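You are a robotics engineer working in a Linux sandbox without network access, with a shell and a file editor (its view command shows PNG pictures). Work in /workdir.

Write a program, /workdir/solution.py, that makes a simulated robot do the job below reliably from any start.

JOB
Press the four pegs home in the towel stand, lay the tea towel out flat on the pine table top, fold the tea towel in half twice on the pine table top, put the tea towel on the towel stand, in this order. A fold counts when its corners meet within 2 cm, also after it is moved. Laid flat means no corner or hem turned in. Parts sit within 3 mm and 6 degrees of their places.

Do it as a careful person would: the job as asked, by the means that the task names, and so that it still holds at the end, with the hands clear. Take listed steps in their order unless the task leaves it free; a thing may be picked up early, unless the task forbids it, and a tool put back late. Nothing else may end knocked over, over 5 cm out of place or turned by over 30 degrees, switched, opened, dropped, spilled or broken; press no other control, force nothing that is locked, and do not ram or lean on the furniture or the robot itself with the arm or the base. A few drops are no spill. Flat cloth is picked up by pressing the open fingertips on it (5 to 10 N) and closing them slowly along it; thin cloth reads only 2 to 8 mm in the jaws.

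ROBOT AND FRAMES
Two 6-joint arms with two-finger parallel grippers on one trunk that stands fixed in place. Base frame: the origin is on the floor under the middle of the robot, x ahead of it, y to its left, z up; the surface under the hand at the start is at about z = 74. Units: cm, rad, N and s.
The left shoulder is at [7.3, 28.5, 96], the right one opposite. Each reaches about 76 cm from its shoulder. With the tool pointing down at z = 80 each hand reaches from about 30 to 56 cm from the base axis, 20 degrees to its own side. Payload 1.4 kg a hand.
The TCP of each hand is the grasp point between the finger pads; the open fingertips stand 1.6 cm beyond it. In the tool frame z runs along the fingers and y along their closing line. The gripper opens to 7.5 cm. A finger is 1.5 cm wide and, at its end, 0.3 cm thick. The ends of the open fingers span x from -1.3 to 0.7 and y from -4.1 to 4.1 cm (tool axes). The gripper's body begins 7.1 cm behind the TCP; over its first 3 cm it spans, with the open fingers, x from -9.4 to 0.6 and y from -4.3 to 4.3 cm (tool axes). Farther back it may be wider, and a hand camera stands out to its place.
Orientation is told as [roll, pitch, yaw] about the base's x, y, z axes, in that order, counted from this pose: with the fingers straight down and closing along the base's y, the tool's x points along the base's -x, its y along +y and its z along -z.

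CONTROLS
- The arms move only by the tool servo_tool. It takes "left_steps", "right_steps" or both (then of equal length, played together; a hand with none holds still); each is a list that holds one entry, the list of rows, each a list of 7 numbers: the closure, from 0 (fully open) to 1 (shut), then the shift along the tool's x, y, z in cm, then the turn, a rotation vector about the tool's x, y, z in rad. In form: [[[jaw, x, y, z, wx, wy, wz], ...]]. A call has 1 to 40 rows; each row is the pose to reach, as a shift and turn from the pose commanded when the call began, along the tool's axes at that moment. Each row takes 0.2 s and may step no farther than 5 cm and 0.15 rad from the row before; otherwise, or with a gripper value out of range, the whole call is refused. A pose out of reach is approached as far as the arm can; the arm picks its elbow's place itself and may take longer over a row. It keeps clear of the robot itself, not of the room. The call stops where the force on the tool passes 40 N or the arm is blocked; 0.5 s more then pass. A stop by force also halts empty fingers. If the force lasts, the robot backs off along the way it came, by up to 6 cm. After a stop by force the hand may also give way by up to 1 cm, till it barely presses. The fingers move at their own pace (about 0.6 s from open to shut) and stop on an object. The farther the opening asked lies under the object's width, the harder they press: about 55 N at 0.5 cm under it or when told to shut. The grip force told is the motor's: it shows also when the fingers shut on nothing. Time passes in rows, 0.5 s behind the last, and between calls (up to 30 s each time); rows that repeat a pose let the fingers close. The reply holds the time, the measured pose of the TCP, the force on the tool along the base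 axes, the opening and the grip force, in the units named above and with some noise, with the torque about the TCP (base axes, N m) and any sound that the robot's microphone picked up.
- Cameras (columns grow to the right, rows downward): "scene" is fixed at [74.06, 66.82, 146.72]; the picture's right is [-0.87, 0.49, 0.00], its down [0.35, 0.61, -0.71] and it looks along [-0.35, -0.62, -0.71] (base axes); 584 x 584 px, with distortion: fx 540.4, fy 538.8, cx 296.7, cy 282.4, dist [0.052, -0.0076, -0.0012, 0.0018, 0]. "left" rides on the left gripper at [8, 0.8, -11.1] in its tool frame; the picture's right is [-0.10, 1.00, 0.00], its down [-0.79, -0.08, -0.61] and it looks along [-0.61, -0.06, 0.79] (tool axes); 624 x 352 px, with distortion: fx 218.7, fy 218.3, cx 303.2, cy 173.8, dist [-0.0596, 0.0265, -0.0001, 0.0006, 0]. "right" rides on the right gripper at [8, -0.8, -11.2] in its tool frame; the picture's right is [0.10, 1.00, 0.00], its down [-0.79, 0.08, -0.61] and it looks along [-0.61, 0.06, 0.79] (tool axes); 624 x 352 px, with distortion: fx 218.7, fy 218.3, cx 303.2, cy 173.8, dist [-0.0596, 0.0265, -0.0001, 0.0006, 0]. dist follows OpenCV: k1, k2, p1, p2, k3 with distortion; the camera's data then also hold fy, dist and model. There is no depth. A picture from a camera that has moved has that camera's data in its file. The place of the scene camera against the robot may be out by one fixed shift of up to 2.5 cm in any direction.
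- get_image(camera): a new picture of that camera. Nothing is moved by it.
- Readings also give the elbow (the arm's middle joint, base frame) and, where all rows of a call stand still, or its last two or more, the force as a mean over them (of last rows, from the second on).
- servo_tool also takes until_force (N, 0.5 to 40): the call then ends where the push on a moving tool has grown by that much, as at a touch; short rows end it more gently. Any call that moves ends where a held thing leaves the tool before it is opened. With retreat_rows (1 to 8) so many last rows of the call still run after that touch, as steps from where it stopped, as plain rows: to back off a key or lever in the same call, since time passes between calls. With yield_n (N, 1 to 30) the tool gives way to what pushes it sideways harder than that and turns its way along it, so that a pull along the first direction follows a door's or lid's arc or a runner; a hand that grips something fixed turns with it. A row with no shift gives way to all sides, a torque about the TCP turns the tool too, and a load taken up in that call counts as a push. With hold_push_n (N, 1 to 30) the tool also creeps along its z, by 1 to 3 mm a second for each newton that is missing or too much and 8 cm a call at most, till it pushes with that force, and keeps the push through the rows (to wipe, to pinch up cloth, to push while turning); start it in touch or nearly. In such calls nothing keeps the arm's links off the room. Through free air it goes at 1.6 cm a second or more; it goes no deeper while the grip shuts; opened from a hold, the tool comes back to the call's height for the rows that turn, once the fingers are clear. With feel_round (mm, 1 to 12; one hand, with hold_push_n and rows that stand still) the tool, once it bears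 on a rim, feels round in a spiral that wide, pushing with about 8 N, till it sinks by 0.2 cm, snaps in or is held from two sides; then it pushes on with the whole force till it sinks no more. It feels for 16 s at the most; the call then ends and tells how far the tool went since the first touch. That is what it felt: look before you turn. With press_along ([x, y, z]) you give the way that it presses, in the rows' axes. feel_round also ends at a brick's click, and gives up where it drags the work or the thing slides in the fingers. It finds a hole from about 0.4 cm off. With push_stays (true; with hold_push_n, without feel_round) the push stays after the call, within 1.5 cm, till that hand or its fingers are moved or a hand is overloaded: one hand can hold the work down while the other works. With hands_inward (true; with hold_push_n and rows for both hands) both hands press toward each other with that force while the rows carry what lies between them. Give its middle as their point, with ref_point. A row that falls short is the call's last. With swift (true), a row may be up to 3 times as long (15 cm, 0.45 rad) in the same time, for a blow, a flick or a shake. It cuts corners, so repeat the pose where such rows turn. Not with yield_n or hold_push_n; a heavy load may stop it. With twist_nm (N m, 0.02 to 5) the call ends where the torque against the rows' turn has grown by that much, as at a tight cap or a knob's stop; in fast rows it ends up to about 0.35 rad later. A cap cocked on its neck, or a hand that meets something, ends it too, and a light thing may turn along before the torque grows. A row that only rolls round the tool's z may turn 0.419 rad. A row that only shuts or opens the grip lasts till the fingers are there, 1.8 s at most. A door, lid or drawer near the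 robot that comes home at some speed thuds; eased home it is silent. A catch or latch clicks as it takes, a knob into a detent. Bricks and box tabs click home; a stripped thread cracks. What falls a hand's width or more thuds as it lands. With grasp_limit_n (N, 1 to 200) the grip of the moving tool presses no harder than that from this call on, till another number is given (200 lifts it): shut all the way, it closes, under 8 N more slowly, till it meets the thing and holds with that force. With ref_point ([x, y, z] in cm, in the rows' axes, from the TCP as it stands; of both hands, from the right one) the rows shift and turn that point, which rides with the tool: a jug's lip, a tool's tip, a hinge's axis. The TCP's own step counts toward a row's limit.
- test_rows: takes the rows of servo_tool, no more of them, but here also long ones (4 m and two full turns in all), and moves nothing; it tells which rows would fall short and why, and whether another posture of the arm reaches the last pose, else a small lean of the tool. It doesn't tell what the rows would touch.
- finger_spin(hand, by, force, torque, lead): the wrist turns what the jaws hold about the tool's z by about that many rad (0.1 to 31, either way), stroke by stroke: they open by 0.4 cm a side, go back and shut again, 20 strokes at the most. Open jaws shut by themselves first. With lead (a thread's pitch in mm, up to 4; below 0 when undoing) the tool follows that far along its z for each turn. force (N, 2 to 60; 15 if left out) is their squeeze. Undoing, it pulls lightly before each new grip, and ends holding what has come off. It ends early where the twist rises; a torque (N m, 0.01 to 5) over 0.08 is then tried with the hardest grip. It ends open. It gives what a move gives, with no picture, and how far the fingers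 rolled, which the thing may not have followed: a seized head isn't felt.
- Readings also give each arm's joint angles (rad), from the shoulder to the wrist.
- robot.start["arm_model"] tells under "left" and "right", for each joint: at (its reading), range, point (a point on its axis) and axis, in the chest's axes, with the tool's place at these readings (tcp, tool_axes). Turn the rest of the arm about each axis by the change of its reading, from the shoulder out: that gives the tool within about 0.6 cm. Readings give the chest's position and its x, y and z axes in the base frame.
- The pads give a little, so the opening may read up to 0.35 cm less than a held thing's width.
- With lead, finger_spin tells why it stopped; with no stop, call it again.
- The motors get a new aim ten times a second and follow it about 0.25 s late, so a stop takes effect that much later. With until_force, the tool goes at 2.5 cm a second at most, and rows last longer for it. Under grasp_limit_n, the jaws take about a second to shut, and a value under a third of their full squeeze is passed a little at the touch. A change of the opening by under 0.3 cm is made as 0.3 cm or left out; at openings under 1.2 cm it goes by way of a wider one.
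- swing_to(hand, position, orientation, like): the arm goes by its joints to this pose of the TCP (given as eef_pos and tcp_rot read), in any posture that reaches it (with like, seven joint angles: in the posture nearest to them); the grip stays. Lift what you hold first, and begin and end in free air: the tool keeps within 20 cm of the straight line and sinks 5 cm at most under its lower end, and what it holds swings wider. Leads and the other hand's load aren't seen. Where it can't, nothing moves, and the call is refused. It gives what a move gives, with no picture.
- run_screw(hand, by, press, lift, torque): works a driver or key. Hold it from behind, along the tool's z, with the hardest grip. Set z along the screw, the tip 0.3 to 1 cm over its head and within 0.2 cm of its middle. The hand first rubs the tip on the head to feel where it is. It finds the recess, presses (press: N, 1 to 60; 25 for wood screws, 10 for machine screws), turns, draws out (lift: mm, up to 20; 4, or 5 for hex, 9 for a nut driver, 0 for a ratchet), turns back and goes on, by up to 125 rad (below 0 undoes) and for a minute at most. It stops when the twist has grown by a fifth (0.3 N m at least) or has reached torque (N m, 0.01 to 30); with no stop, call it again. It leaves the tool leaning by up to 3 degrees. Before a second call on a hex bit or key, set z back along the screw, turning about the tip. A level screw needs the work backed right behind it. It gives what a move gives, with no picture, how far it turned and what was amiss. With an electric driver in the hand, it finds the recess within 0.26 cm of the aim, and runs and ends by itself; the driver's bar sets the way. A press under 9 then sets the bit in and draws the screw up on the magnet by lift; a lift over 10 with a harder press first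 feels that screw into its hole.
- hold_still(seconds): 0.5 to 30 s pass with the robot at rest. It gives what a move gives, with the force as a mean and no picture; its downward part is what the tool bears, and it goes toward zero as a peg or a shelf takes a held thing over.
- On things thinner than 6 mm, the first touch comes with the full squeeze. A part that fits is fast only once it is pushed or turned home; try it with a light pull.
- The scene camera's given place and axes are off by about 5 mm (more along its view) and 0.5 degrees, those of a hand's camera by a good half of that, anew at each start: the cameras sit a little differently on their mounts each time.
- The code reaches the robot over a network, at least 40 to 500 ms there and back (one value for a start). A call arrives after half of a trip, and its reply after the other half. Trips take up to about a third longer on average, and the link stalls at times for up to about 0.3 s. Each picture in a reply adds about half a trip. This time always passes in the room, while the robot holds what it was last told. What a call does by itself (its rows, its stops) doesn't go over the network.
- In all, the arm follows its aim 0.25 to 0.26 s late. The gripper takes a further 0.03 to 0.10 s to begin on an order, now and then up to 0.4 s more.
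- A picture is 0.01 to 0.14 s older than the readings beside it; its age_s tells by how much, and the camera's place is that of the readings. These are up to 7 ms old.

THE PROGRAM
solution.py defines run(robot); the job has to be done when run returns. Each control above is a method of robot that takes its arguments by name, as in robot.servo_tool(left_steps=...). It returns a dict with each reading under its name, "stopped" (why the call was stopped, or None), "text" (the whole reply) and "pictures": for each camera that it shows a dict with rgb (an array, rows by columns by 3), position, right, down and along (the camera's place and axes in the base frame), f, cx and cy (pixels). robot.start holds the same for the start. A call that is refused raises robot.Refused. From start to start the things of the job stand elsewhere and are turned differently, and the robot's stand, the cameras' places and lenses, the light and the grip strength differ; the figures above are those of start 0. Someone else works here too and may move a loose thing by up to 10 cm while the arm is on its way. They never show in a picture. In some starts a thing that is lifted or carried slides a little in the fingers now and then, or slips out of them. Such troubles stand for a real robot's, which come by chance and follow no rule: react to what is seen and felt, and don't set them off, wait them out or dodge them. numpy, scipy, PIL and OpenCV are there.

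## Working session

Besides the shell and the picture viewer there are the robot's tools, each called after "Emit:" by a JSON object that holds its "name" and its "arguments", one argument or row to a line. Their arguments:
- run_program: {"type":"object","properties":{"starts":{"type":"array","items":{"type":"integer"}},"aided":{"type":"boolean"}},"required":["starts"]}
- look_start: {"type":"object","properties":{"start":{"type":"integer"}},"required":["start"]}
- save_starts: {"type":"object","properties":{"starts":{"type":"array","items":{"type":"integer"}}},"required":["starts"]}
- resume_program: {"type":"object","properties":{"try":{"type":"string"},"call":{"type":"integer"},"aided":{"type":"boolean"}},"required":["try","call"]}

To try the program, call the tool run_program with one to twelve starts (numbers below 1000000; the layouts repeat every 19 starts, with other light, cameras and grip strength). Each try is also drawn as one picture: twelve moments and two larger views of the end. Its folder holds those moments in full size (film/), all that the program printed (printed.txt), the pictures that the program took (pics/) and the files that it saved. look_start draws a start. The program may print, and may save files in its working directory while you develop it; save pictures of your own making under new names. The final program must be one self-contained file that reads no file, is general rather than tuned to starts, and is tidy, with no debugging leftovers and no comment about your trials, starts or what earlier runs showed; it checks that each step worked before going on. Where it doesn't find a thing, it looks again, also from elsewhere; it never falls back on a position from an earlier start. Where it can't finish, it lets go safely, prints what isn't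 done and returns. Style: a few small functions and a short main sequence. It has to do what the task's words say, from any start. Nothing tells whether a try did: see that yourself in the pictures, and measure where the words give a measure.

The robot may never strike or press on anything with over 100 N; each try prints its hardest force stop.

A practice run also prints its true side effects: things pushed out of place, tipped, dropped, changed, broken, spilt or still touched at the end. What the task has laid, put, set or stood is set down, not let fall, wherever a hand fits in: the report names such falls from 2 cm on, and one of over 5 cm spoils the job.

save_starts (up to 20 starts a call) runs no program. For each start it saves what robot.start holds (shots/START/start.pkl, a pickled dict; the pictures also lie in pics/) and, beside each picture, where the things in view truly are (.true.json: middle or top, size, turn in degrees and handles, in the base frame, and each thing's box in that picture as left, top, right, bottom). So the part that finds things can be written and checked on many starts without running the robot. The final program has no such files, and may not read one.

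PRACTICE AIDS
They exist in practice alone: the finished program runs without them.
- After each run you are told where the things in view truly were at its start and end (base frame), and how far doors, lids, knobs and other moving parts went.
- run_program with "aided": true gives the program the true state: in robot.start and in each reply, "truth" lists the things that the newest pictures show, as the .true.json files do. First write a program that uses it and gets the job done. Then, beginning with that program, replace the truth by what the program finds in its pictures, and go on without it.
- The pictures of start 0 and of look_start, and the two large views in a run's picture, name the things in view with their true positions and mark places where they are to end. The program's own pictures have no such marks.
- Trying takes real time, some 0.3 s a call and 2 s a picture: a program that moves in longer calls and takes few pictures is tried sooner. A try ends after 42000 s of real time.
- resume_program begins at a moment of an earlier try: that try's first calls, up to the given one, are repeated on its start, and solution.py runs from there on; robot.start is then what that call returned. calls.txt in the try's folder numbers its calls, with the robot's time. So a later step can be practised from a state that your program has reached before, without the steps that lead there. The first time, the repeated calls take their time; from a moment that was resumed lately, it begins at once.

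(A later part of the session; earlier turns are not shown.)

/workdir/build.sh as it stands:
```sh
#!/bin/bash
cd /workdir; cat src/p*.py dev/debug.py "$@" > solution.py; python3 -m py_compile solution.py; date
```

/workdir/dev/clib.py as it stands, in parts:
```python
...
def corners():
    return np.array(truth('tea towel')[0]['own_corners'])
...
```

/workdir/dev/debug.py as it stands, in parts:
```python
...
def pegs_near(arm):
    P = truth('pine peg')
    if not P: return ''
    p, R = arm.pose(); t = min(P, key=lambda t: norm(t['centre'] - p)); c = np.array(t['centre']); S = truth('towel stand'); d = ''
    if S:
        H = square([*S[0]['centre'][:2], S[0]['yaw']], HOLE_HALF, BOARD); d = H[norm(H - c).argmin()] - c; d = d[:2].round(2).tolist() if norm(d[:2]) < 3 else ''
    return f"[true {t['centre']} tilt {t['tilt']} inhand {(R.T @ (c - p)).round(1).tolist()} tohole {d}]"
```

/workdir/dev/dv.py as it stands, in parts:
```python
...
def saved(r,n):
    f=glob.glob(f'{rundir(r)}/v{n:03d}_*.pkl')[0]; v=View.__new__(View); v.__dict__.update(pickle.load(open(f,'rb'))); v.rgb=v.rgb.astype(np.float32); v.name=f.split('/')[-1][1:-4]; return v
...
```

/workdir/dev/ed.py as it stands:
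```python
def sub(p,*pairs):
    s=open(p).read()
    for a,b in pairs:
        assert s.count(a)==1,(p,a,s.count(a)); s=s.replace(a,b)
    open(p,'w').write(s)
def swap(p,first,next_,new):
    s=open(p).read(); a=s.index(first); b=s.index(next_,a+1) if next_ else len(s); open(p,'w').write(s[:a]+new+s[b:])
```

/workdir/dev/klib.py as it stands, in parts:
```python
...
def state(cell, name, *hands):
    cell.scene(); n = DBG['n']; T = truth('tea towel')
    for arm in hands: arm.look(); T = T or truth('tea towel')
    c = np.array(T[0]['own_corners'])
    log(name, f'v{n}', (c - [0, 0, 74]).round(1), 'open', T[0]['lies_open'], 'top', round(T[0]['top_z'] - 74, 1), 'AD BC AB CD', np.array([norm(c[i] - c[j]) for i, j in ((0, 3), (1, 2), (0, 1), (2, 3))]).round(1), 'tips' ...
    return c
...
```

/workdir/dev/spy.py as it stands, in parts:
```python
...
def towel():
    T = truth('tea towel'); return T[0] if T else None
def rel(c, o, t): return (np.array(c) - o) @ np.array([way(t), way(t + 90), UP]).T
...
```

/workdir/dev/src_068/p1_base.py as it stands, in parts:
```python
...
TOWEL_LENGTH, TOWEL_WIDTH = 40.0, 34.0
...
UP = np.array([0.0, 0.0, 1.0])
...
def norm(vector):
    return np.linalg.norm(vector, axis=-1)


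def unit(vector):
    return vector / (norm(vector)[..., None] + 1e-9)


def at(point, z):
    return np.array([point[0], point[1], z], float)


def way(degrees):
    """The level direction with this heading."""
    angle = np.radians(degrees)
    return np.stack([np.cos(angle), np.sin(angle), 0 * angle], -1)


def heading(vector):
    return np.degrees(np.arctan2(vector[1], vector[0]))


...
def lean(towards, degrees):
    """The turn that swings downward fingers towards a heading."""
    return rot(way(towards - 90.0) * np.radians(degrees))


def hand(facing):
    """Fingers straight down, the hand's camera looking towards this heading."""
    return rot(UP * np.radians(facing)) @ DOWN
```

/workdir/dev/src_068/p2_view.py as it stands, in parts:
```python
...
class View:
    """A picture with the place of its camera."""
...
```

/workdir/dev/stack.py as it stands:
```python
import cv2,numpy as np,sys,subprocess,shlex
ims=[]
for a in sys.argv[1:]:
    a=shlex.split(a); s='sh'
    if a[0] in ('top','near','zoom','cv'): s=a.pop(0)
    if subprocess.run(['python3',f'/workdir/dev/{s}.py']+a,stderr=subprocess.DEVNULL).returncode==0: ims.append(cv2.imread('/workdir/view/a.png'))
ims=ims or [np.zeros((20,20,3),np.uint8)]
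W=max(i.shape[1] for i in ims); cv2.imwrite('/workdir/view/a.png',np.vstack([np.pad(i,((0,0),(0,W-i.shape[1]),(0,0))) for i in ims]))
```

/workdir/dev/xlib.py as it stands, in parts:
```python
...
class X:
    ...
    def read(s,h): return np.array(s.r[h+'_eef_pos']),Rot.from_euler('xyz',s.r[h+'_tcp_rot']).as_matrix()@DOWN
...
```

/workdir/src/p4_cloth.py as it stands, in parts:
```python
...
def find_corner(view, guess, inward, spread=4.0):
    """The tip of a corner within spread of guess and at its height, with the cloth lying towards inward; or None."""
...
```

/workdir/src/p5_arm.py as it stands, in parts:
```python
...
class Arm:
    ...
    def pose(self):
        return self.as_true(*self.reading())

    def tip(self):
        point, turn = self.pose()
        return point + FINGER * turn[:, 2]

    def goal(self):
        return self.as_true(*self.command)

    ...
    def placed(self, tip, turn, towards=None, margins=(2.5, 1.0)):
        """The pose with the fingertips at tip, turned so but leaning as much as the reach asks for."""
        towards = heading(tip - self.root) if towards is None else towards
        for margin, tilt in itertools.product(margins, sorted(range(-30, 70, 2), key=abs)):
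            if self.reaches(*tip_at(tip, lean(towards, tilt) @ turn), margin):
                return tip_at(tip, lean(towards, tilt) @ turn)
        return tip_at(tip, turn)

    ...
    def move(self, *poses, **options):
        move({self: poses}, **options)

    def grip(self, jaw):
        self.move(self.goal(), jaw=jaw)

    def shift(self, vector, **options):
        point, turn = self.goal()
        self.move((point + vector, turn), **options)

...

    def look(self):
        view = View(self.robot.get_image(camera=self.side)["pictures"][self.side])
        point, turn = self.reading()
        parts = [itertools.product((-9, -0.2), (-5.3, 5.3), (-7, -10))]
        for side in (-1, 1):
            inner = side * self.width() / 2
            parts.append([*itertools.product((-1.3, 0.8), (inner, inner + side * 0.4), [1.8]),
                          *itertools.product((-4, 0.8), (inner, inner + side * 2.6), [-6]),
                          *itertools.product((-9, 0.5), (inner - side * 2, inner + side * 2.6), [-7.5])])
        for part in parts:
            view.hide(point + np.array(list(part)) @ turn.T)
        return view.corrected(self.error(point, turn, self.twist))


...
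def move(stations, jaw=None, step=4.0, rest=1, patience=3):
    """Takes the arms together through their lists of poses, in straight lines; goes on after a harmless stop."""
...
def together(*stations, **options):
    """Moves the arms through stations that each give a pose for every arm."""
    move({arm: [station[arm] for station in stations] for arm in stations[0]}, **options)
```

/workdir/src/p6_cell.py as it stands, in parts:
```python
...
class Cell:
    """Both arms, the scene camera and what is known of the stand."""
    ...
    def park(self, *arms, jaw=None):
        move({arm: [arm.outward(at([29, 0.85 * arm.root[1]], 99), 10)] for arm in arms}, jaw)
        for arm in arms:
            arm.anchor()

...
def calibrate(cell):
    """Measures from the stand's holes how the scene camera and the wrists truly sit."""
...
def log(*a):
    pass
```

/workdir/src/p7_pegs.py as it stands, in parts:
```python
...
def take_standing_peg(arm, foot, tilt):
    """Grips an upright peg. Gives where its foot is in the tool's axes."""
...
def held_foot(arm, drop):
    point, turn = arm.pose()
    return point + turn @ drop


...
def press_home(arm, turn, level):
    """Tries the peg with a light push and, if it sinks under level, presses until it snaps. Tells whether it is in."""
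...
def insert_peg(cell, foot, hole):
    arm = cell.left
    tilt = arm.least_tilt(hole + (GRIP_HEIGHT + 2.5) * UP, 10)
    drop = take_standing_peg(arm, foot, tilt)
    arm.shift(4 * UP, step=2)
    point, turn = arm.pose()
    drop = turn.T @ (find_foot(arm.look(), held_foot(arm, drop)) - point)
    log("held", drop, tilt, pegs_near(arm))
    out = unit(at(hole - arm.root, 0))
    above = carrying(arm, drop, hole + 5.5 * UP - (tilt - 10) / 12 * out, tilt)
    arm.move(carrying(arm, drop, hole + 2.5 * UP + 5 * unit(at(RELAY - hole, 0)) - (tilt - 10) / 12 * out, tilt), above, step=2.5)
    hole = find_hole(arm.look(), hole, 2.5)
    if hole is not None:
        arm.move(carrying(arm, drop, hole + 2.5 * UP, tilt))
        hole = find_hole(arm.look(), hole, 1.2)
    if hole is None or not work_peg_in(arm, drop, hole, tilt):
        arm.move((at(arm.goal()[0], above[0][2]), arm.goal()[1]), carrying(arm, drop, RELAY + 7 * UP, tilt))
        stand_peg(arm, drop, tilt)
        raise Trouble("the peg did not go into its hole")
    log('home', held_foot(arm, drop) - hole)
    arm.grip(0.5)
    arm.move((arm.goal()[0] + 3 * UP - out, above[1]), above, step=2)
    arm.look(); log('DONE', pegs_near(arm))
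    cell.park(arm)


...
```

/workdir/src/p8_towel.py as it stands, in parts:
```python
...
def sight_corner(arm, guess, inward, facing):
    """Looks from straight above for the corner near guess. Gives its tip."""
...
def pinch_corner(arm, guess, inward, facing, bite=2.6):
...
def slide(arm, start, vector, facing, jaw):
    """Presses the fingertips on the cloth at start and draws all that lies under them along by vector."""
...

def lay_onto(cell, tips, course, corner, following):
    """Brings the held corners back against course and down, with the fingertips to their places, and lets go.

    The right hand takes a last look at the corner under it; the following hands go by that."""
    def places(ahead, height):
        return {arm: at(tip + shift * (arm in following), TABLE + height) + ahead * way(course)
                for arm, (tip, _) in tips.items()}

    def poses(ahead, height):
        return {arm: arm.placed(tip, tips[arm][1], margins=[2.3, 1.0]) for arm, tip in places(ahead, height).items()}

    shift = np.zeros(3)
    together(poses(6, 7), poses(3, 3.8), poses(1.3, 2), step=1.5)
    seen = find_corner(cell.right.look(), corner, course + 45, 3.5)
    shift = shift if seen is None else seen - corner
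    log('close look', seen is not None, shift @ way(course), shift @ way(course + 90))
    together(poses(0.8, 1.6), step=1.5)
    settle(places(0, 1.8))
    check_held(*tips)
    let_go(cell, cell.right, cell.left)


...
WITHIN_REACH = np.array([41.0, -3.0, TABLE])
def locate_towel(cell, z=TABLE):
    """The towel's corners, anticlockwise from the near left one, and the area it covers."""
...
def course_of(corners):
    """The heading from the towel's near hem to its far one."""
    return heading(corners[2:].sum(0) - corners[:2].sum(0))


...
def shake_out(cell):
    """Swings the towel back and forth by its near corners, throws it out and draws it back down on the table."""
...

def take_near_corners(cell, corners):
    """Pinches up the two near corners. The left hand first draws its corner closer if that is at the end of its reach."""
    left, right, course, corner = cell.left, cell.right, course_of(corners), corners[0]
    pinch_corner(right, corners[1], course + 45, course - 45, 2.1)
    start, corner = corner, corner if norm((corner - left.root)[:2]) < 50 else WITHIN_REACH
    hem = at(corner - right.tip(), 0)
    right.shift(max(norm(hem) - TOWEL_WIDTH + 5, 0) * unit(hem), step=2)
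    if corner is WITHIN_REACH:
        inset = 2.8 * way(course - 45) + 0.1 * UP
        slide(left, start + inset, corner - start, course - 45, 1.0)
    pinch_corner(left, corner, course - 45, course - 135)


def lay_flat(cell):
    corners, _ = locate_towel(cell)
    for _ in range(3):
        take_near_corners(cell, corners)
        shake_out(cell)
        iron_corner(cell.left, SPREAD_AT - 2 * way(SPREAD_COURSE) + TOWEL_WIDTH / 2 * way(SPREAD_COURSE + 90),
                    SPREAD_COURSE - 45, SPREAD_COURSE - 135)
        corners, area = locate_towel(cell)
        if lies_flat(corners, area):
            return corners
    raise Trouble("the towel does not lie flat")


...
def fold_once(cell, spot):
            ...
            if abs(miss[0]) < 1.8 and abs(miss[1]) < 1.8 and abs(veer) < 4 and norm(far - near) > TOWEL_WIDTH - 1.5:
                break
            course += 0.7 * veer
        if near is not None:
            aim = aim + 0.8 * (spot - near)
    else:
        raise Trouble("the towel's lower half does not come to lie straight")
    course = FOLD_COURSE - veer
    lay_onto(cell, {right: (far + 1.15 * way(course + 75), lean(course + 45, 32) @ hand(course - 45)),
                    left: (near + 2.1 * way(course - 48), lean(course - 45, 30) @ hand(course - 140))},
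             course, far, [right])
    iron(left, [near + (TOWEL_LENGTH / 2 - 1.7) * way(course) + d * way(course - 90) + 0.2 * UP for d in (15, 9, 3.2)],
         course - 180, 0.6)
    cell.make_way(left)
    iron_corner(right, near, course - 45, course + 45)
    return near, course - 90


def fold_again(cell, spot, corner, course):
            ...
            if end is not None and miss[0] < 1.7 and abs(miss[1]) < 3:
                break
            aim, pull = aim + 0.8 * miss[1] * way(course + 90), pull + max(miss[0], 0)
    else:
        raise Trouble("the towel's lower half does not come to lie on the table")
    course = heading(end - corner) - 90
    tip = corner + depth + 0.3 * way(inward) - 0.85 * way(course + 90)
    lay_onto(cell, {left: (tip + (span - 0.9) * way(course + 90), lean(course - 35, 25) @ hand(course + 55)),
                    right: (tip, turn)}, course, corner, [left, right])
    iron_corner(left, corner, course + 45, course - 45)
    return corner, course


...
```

View /workdir/view/a.png

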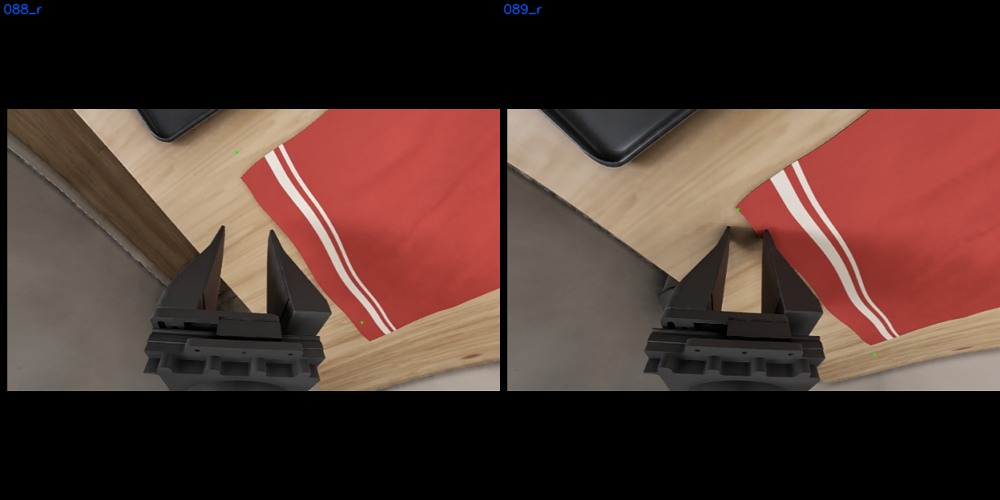

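```bash
cd /workdir; cat > /tmp/a.py <<'EOF'
exec(open('/workdir/dev/dv.py').read())
import json,re
R=[]
for d in sorted(glob.glob('/workdir/runs/09[045]_start*')+glob.glob('/workdir/runs/088_start*')):
    r=d.split('/')[-1]; L=[json.loads(l) for l in open(d+'/data.jsonl')]; o={}
    m=re.findall(r'calibration (\[.*?\]) (\[\[.*?\]\]) (\[.*?\])',open(d+'/log.txt').read())[-1]; tw=np.array(eval(m[1]))
    for j in L:
        if j['kind']=='fold1': break
        if j['kind']=='corner' and j['which'] in 'AB' and j['found'] and j['true'][0][2]<0.4:
            v=saved(r,j['n']); root=np.array([6,30 if 'left' in v.name else -30,0]); t=heading(at(j['found'],0)-root)
            e=-(j['true'][0][0]*way(j['inward'])+j['true'][0][1]*way(j['inward']+90))
            o.setdefault(v.name[4:]+j['which'],[]).append([e@way(t),e@way(t+90),v.q[3]])
    if 'rightB' in o: R.append((tw[2][1],r[:3]+r[9:],tw[2].round(1),np.mean(o['rightB'],0).round(1),tw[1].round(1),np.mean(o.get('leftA',[[0,0,0]]),0).round(1)))
for x in sorted(R,key=lambda x:x[0]): print(*x[1:])
EOF
python3 /tmp/a.py
```

```text
09434 [ 0.1 -3.6  4.7] [-0.7  0.1  0.7] [-0.6 -4.3 -0.1] [ 0.4 -0.3  0.9]
0887 [ 1.2 -2.8 -0.4] [-0.6  0.1  0.7] [ 0.  -1.8 -0.5] [0. 0. 0.]
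09545 [ 1.5 -2.7  0.2] [-0.  -0.3  0.8] [ 0.1 -1.8 -0.2] [ 0.3 -0.9  0.7]
09435 [ 0.4 -1.9 -3. ] [-0.3  0.3  0.7] [ 1.4 -1.2 -1.2] [0. 0. 0.]
0908 [ 1.2 -1.5 -2.1] [ 0.3 -0.1  0.7] [-1.1  2.9  1.7] [0.5 0.1 0.9]
0888 [ 1.3 -1.5 -2. ] [ 0.2 -0.1  0.7] [-0.9  2.8  1.8] [0.6 0.1 1. ]
09546 [ 0.8 -1.2 -2.3] [-0.  -0.6  0.7] [-1.1  2.6  1.3] [0.3 0.2 0.9]
09542 [-0.4 -1.2 -2. ] [0.1 0.2 0.7] [ 1.8 -1.  -3.1] [ 0.2 -0.6  0.8]
09432 [ 0.5 -1.1 -1. ] [-0.1  0.2  0.7] [-2.3  1.   4. ] [ 0.7 -0.1  0.9]
0882 [ 2.  -1.1 -5.6] [ 0.3 -0.   0.7] [-2.1 -1.5  0.6] [ 0.5 -0.3  1. ]
09540 [ 1.7 -1.1 -6.4] [-0.2 -0.2  0.7] [-1.8 -1.2 -0.2] [0.4 0.4 0.8]
0902 [ 2.1 -1.1 -5.6] [ 0.3 -0.1  0.7] [-2.  -1.4  0.6] [ 0.5 -0.3  0.9]
0884 [-0.5 -1.  -2.1] [ 0.1 -0.1  0.7] [ 1.7 -1.2 -3. ] [ 0.1 -0.5  0.8]
0904 [-0.6 -0.9 -2.1] [ 0.  -0.1  0.8] [ 1.8 -1.1 -2.9] [ 0.1 -0.7  0.8]
09437 [ 0.9 -0.8 -6.4] [-0.1  0.3  0.8] [0.7 0.1 1.3] [ 0.3 -0.5  0.8]
09421 [ 1.8 -0.6 -5.7] [-0.7  0.   0.7] [-1.5 -1.1  0.4] [-0.  -0.1  0.9]
09539 [ 2.7 -0.5  0.3] [-0.4  0.1  0.8] [-0.9  4.8  3. ] [ 0.3 -0.8  1.1]
0900 [ 0.3 -0.4 -2.5] [-0.   0.   0.8] [-1.1 -2.4  3. ] [ 0.3 -0.3  0.7]
09420 [ 2.  -0.3  0. ] [-0.2  0.   0.7] [-1.   4.9  3.4] [ 0.5 -0.5  0.8]
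09538 [-0.4 -0.2 -3.2] [-0.3 -0.1  0.8] [-0.6 -2.4  3. ] [ 0.1 -0.3  0.9]
0881 [ 2.1 -0.1 -0.2] [ 0.  -0.4  0.7] [-0.9  4.4  2.6] [ 0.6 -0.9  1.1]
09010 [ 1.7  1.2 -2.2] [-0.2  0.1  0.8] [0.2 3.7 0.4] [ 0.5 -0.4  0.9]
09429 [ 1.3  1.2 -2.3] [-0.3 -0.2  0.7] [0.4 3.8 0.1] [ 0.4 -0.3  0.9]
08810 [ 1.7  1.3 -2.2] [-0.3  0.1  0.8] [0.3 3.6 0.5] [ 0.4 -0.3  1.1]
09548 [ 1.4  1.4 -2.4] [-0.1  0.1  0.7] [0.3 3.8 0.3] [ 0.5 -0.4  0.8]
09541 [ 1.2  1.4 -5.1] [-0.1 -0.2  0.7] [ 0.6 -1.6 -5. ] [0. 0. 0.]
09433 [2.2 1.5 1.4] [ 0.1 -0.1  0.7] [ 1.2  0.4 -0. ] [ 0.2 -0.4  0.9]
09422 [ 1.7  1.6 -5.1] [-0.1  0.2  0.7] [ 0.6 -1.7 -4.9] [-0.  -0.6  0.9]
0883 [ 0.8  1.9 -5.5] [-0.   0.2  0.7] [ 0.3 -1.2 -5. ] [0.  0.5 0.9]
0903 [ 0.8  2.  -5.6] [-0.1  0.3  0.8] [ 0.4 -1.2 -5.1] [-0.1  0.5  0.8]
09012 [ 0.3  2.3 -1.2] [-0.   0.2  0.8] [ 0.3 -3.1  0.8] [ 0.6 -0.2  0.8]
09431 [ 0.6  2.4 -1.3] [-0.   0.2  0.7] [ 0.5 -3.2  0.1] [ 0.3 -0.8  0.8]
0906 [1.1 2.5 0.6] [-0.2  0.   0.7] [0.1 2.3 0.3] [ 0.2 -0.   0.9]
0886 [1.2 2.6 0.6] [-0.3  0.1  0.7] [0.1 2.3 0.2] [0. 0. 0.]
09544 [0.8 2.6 0.5] [ 0.3 -0.2  0.7] [ 0.1  2.2 -0.1] [0. 0. 0.]
09547 [ 0.6  2.7 -0.3] [-0.2  0.2  0.8] [ 0.5  2.5 -1.9] [0. 0. 0.]
09543 [0.4 2.7 1.2] [-0.3  0.2  0.8] [-0.2  4.4 -1.5] [ 0.7 -0.4  0.9]
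0909 [ 1.   2.9 -0. ] [-0.4 -0.1  0.8] [ 0.5  2.6 -1. ] [ 0.5 -0.6  0.7]
0885 [0.6 2.9 1.4] [0.  0.1 0.7] [-0.5  4.5 -2.2] [0. 0. 0.]
0889 [ 1.   2.9 -0.1] [-0.6 -0.1  0.8] [ 0.6  2.6 -1. ] [ 0.5 -0.7  1. ]
0905 [0.7 2.9 1.4] [ 0.1 -0.1  0.8] [-0.4  4.4 -2.3] [ 0.2 -0.6  0.9]
09436 [ 0.1  3.4 -1.4] [ 0.4 -0.1  0.7] [-1.1  2.5  0.2] [ 0.3 -0.6  1.1]
08811 [-0.4  5.7 -2. ] [ 1.3 -0.2  0.7] [-1.7 -2.7 -1.4] [ 0.2 -0.2  1. ]
09011 [-0.3  5.8 -2.1] [ 1.6 -0.3  0.7] [-1.7 -2.7 -1.4] [ 0.1 -0.2  0.8]
09549 [-0.3  5.8 -2. ] [ 2.6 -0.6  0.7] [-1.9 -3.  -1.4] [ 0.3 -0.5  0.8]
```

```bash
cd /workdir; cat > dev/var.py <<'EOF'


def experiment(robot):
    cell = Cell(robot); calibrate(cell); arm = cell.right; B = np.array([46, -40.5, 74.0]); A = np.array([44.1, -16.2, 74])
    for P, inward, facing, k in ((B, 39, -45, 1), (A, -51, 39, 0)):
      for tilt, ahead, h in ((-10, 4.5, 8), (0, 4.5, 8), (0, 0, 8), (-10, 0, 8), (8, 4.5, 8), (20, 4.5, 8), (0, 4.5, 3)):
        cell.park(arm)
        arm.move(arm.placed(P + h * UP + ahead * way(facing) + way(inward), lean(facing, tilt) @ hand(facing), margins=[1.0]), jaw=0.5); o = []
        for _ in range(2):
            v = arm.look(); f = find_corner(v, P, inward, 4); T = np.array(towel()['own_corners'])[k]
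            o.append(None if f is None else rel(f, T, heading(P - arm.root))[:2].round(1).tolist()); arm.state = robot.hold_still(seconds=1)
        log('X', k, tilt, ahead, h, o, np.array(arm.state['right_joint angles']))
EOF
./build.sh dev/spy.py dev/var.py
```

```text
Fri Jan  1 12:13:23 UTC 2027
```

Emit:
{"name": "run_program", "arguments": {
  "starts": [49],
  "aided": true
}}

```text
start 49: the program ran to its end; ended at 131 s after 98 calls; force stops 0; side effects: none; picture: runs/096_start49/film.png
truly, at the start (base frame, cm): towel stand middle [51.5, 37.4, 74.8], turned -100.0 degrees; pine peg middle [36.8, -21.0, 77.4], turned -94.0 degrees; pine peg middle [36.4, -26.2, 77.4], turned -94.0 degrees; pine peg middle [36.1, -31.4, 77.4], turned -94.0 degrees; pine peg middle [35.8, -36.5, 77.4], turned -94.0 degrees; tea towel middle [58.4, -30.1, 75.2], its own corners [[44.1, -16.2, 74.1], [46.0, -40.5, 74.1], [71.2, -42.8, 74.1], [70.9, -19.5, 74.1]], 48% lying open; pine table top top [69.5, 40.0, 74.0], turned -90.0 degrees; towel stand top [51.5, 37.4, 75.7], turned -100.0 degrees; peg tray middle [36.3, -28.8, 74.6], turned -94.0 degrees
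truly, at the end (base frame, cm): towel stand middle [51.5, 37.4, 74.8], turned -100.0 degrees; pine peg middle [36.8, -21.0, 77.4], turned -94.0 degrees; pine peg middle [36.4, -26.2, 77.4], turned -94.0 degrees; pine peg middle [36.1, -31.4, 77.4], turned -94.0 degrees; pine peg middle [35.8, -36.5, 77.4], turned -94.0 degrees; tea towel middle [58.4, -30.1, 75.2], its own corners [[44.1, -16.2, 74.1], [46.0, -40.5, 74.1], [71.2, -42.8, 74.1], [70.9, -19.5, 74.1]], 48% lying open; pine table top top [69.5, 40.0, 74.0], turned -90.0 degrees; towel stand top [51.5, 37.4, 75.7], turned -100.0 degrees; peg tray middle [36.3, -28.8, 74.6], turned -94.0 degrees
real s 104
```

```bash
cd /workdir; grep -h " X \|calibration" runs/096*/log.txt | cut -c1-170
```

```text
  20.3 c14 p6 calibration [51.97, 37.45, -10.34] [[0.0, -0.02, -0.02], [-1.94, -3.02, -1.33], [-0.36, 5.76, -1.93]] [0.4, 0.39, -1.12] 4.5 [4, 3, 2, 3, 3] [51.5, 37.4, 74
  29.0 c20 p8 X 1 -10 4.5 8 [[1.2, -0.4], [0.1, -0.3]] [-0.37, 1.09, 0.0, 0.78, 1.31, 1.51, 0.44]
  37.0 c26 p10 X 1 0 4.5 8 [[0.1, -0.3], [0.0, -0.3]] [-0.34, 0.89, 0.0, 1.09, 1.06, 1.58, 0.47]
  45.1 c32 p12 X 1 0 0 8 [[-0.1, -0.3], [-0.1, -0.3]] [-0.3, 0.71, 0.0, 1.4, 0.91, 1.58, 0.52]
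  53.1 c38 p14 X 1 -10 0 8 [[-0.2, -0.3], [-0.2, -0.3]] [-0.33, 0.9, 0.0, 1.11, 1.17, 1.51, 0.47]
  61.2 c44 p16 X 1 8 4.5 8 [[0.1, -0.4], [0.0, -0.3]] [-0.32, 0.75, 0.0, 1.32, 0.84, 1.64, 0.49]
  69.3 c50 p18 X 1 20 4.5 8 [[0.0, -0.3], [0.0, -0.3]] [-0.28, 0.55, 0.0, 1.66, 0.52, 1.74, 0.5]
  77.5 c56 p20 X 1 0 4.5 3 [[0.2, -0.3], [0.1, -0.2]] [-0.35, 0.95, 0.0, 1.17, 0.91, 1.58, 0.46]
  85.6 c62 p22 X 0 -10 4.5 8 [[2.1, -0.1], [0.3, -0.3]] [0.42, 1.07, 0.0, 0.81, 1.3, 1.62, -0.22]
  93.3 c68 p24 X 0 0 4.5 8 [[0.3, -0.2], [0.2, -0.3]] [0.4, 0.86, 0.0, 1.15, 1.02, 1.58, -0.24]
 100.7 c74 p26 X 0 0 0 8 [[0.2, -0.3], [0.2, -0.3]] [0.37, 0.7, 0.0, 1.43, 0.9, 1.58, -0.26]
 108.0 c80 p28 X 0 -10 0 8 [[0.1, -0.3], [0.2, -0.3]] [0.39, 0.88, 0.0, 1.17, 1.16, 1.62, -0.24]
 115.5 c86 p30 X 0 8 4.5 8 [[0.2, -0.2], [0.3, -0.1]] [0.39, 0.71, 0.0, 1.4, 0.78, 1.54, -0.25]
 123.1 c92 p32 X 0 20 4.5 8 [[0.3, -0.2], [0.3, -0.2]] [0.36, 0.52, 0.0, 1.71, 0.47, 1.47, -0.26]
 131.0 c98 p34 X 0 0 4.5 3 [[0.3, -0.1], [0.3, -0.1]] [0.4, 0.94, 0.0, 1.22, 0.88, 1.58, -0.24]
```

```bash
cd /workdir; cat dev/cv.py | head -20; python3 dev/stack.py "cv 095_start42:123,095_start42:126,095_start42:128,095_start42:135 - 250 6" "095_start42 119,124,130,136 250 hand" >/dev/null
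```

```text
# cv.py RUN ns size [radius]: corner looks, rectified about the corner (x up, y left); green truth, blue found
exec(open('/workdir/dev/dv.py').read())
size=int(sys.argv[3]); rad=float(sys.argv[4]) if len(sys.argv)>4 else 7; T=[]
items=[(r,int(n)) for r in sys.argv[1].split(',') for n in sys.argv[2].split(',')] if sys.argv[2]!='-' else [(x.split(':')[0],int(x.split(':')[1])) for x in sys.argv[1].split(',')]
for r,n in items:
    v=saved(r,n); J=[json.loads(l) for l in open(rundir(r)+'/data.jsonl')]; j=[x for x in J if x['n']==n and x['kind']=='corner']
    c=np.array([t for t in v.truth if t['name']=='tea towel'][0]['own_corners'])
    if j and j[0]['found']: o=np.array(j[0]['found']+[74.])
    else: o=at(c[norm(c-v.pose[0]).argmin()],74)
    s=np.linspace(rad,-rad,size); G=o+np.stack([s[:,None]+0*s,s[None]+0*s[:,None],0*s[None]*s[:,None]],-1)
    im=np.nan_to_num(sample(v.rgb,v.project(G))).astype(np.uint8); hid=np.nan_to_num(sample(v.hidden.astype(np.float32),v.project(G)))>0.5; im[hid]=im[hid]//2
    px=lambda p:tuple(int(x) for x in ((rad-(p-o)[1::-1])/2/rad*size*16))
    for k in range(4): cv2.circle(im,px(v.slide(c[k],74)),30,(0,255,0),-1,cv2.LINE_AA,4); cv2.putText(im,'ABCD'[k],tuple(x//16+3 for x in px(v.slide(c[k],74))),0,0.35,(0,200,0))
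    if j and j[0]['found']: cv2.circle(im,px(o),30,(0,60,255),-1,cv2.LINE_AA,4)
    cv2.putText(im,r[-4:]+':'+v.name[:5],(3,13),0,0.42,(0,90,255),1,cv2.LINE_AA); T.append(im)
show(T,min(len(T),1200//size))
```

View /workdir/view/a.png

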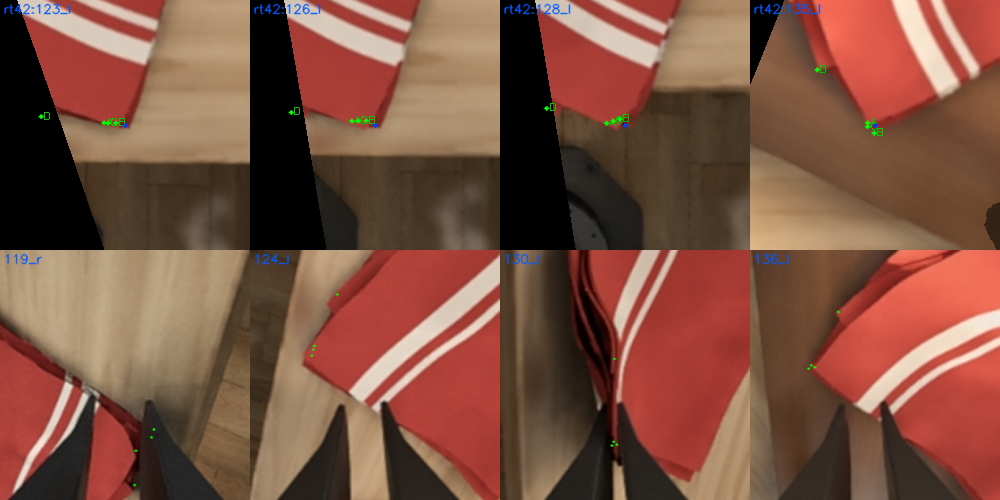

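```bash
cd /workdir; cat > dev/t40.py <<'EOF'
# t40.py RUN: fold 2: tip d (from C), length L and drag of C at landing look, close look, release, end
exec(open('/workdir/dev/dv.py').read())
def T(v): return [t for t in v.truth if t['name']=='tea towel'][0]
for run in sys.argv[1:]:
  for d in sorted(glob.glob(f'/workdir/runs/{run}*'),key=lambda x:int(x.split('start')[-1])):
    r=d.split('/')[-1]; L=[json.loads(l) for l in open(d+'/data.jsonl')]
    for i,j in enumerate(L):
        if j['kind']=='fold2' and j['worst']<6:
            ks=[q for q in L[:i] if q['kind']=='corner'][-3:]; qr=[q for q in L[:i] if q['kind']=='release' and q['side']=='right'][-1]; o=[]; co=j['course']; C0=None
            for n in (ks[0]['n'],ks[2]['n'],qr['n'],j['n']):
                v=saved(r,n); t=T(v); c=np.array(t['own_corners']); Q=np.array(t['corners']); C0=c[2] if C0 is None else C0
                o.append('L%.1f dr%.1f'%(((Q-c[2])@way(co)).max(),(c[2]-C0)@way(co))+(' d%.1f h%.1f'%((v.pose[0]+1.6*v.pose[1][:,2]-c[2])@way(co),v.pose[0][2]+1.6*v.pose[1][2,2]-74) if 'scene' not in v.name else ' D%.1f top%.1f'%((c[3]-c[2])@way(co),t['top_z']-74)))
            print(r[4:],'x%.1f'%C0[0],' | '.join(o)); break
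EOF
python3 dev/t40.py 095
```

```text
start38 x31.0 L18.5 dr0.0 d12.3 h12.4 | L17.9 dr-0.3 d4.4 h2.0 | L16.8 dr-0.9 d3.2 h1.8 | L16.8 dr-0.9 D0.6 top2.9
start39 x29.5 L18.0 dr0.0 d12.6 h12.3 | L17.4 dr-0.8 d4.3 h2.2 | L17.9 dr-2.5 d3.7 h1.7 | L18.0 dr-2.5 D1.0 top3.3
start40 x28.8 L19.5 dr0.0 d13.2 h12.2 | L17.1 dr-0.0 d3.5 h2.0 | L17.0 dr-1.1 d3.5 h1.8 | L17.1 dr-1.0 D1.0 top2.8
start41 x30.4 L19.1 dr0.0 d12.7 h12.4 | L16.8 dr0.0 d3.8 h2.2 | L17.0 dr-0.6 d2.9 h1.6 | L17.1 dr-0.6 D1.1 top3.5
start42 x31.8 L17.4 dr0.0 d11.5 h12.5 | L16.5 dr0.0 d3.4 h2.4 | L15.9 dr-0.6 d2.1 h1.9 | L15.9 dr-0.6 D-0.8 top2.7
start43 x30.1 L18.1 dr0.0 d12.3 h12.5 | L16.9 dr-0.3 d3.7 h2.2 | L17.6 dr-1.9 d3.7 h1.8 | L17.6 dr-1.9 D1.3 top3.1
start45 x29.2 L18.4 dr0.0 d13.1 h12.6 | L16.7 dr-0.5 d4.1 h2.1 | L17.0 dr-2.0 d3.8 h1.7 | L17.2 dr-2.0 D1.0 top3.5
start46 x30.6 L18.4 dr0.0 d12.2 h12.5 | L17.4 dr-0.0 d3.8 h2.3 | L17.0 dr-1.0 d3.6 h1.7 | L17.3 dr-1.0 D1.0 top2.4
start48 x28.7 L18.8 dr0.0 d13.5 h12.3 | L16.3 dr-0.2 d3.3 h2.0 | L16.3 dr-1.4 d3.1 h1.7 | L16.4 dr-1.4 D1.1 top2.9
start49 x30.7 L18.6 dr0.0 d12.2 h12.4 | L17.6 dr-0.1 d4.6 h2.3 | L17.3 dr-1.3 d4.0 h1.9 | L17.4 dr-1.3 D1.8 top2.6
```

```bash
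cd /workdir; cat > /tmp/e.py <<'EOF'
exec(open('dev/ed.py').read())
T='src/p8_towel.py'; P='src/p7_pegs.py'
sub('src/p5_arm.py',("""    def look(self):
        view = View(""","""    def look(self):
        self.state = self.robot.hold_still(seconds=0.5)
        view = View("""))
sub(T,("def lay_onto(cell, tips, course, corner, following):","def lay_onto(cell, tips, course, heights, corner, following):"),
("together(poses(6, 7), poses(3, 3.8), poses(1.3, 2), step=1.5)","together(*map(poses, (4.3, 2, 0.9), heights), step=1.5)"),
("together(poses(0.8, 1.6), step=1.5)","together(poses(0.3, 1.6), step=1.5)"),
("far + 1.15 * way(course + 75)","far + 0.9 * way(course + 70)"),("near + 2.1 * way(course - 48)","near + 2.6 * way(course - 37)"),
("course, far, [right])","course, (8, 4.8, 2.6), far, [right])"),
("course, corner, [left, right])","course, (10.8, 7.6, 4.2), corner, [left, right])"))
swap(T,"def take_near_corners","def lay_flat",'''def draw_within_reach(cell, corners):
    """The right hand draws the near left corner over if the left one can't reach it. Gives the corners after that."""
    arm, inward = cell.right, course_of(corners) - 45
    if norm((corners[0] - cell.left.root)[:2]) < 50:
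        return corners
    corner = sight_corner(arm, corners[0], inward, inward + 90)
    slide(arm, corner + 2.8 * way(inward) + 0.1 * UP, WITHIN_REACH - corner, inward + 90, 1.0)
    return locate_towel(cell)[0]


def take_near_corners(cell, corners):
    """Pinches up the two near corners, with some slack in the hem between them."""
    left, right, course = cell.left, cell.right, course_of(corners)
    pinch_corner(right, corners[1], course + 45, course - 45, 2.1)
    hem = at(corners[0] - right.tip(), 0)
    right.shift(max(norm(hem) - TOWEL_WIDTH + 5, 0) * unit(hem), step=2)
    pinch_corner(left, corners[0], course - 45, course - 135)


''')
sub(T,("""        take_near_corners(cell, corners)
        shake_out(cell)""","""        take_near_corners(cell, draw_within_reach(cell, corners))
        shake_out(cell)"""))
sub(P,("""    log('home', held_foot(arm, drop) - hole)
    arm.grip(0.5)
    arm.move((arm.goal()[0] + 3 * UP - out, above[1]), above, step=2)
    arm.look(); log('DONE', pegs_near(arm))
    cell.park(arm)
""","""    for regrips_left in (2, 1, 0):
        arm.grip(0.5)
        arm.move((arm.goal()[0] + 3 * UP - out, above[1]), above, step=2)
        if "snap" in arm.sounds or not regrips_left:
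            break
        log('REGRIP')
        take_standing_peg(arm, hole - 0.6 * UP, tilt)
        press_home(arm, arm.goal()[1], arm.pose()[0][2] + 0.5)
    arm.look(); log('DONE', pegs_near(arm))
    cell.park(arm)
"""))
EOF
python3 /tmp/e.py; dev/c.sh
```

```text
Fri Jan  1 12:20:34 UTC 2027
```

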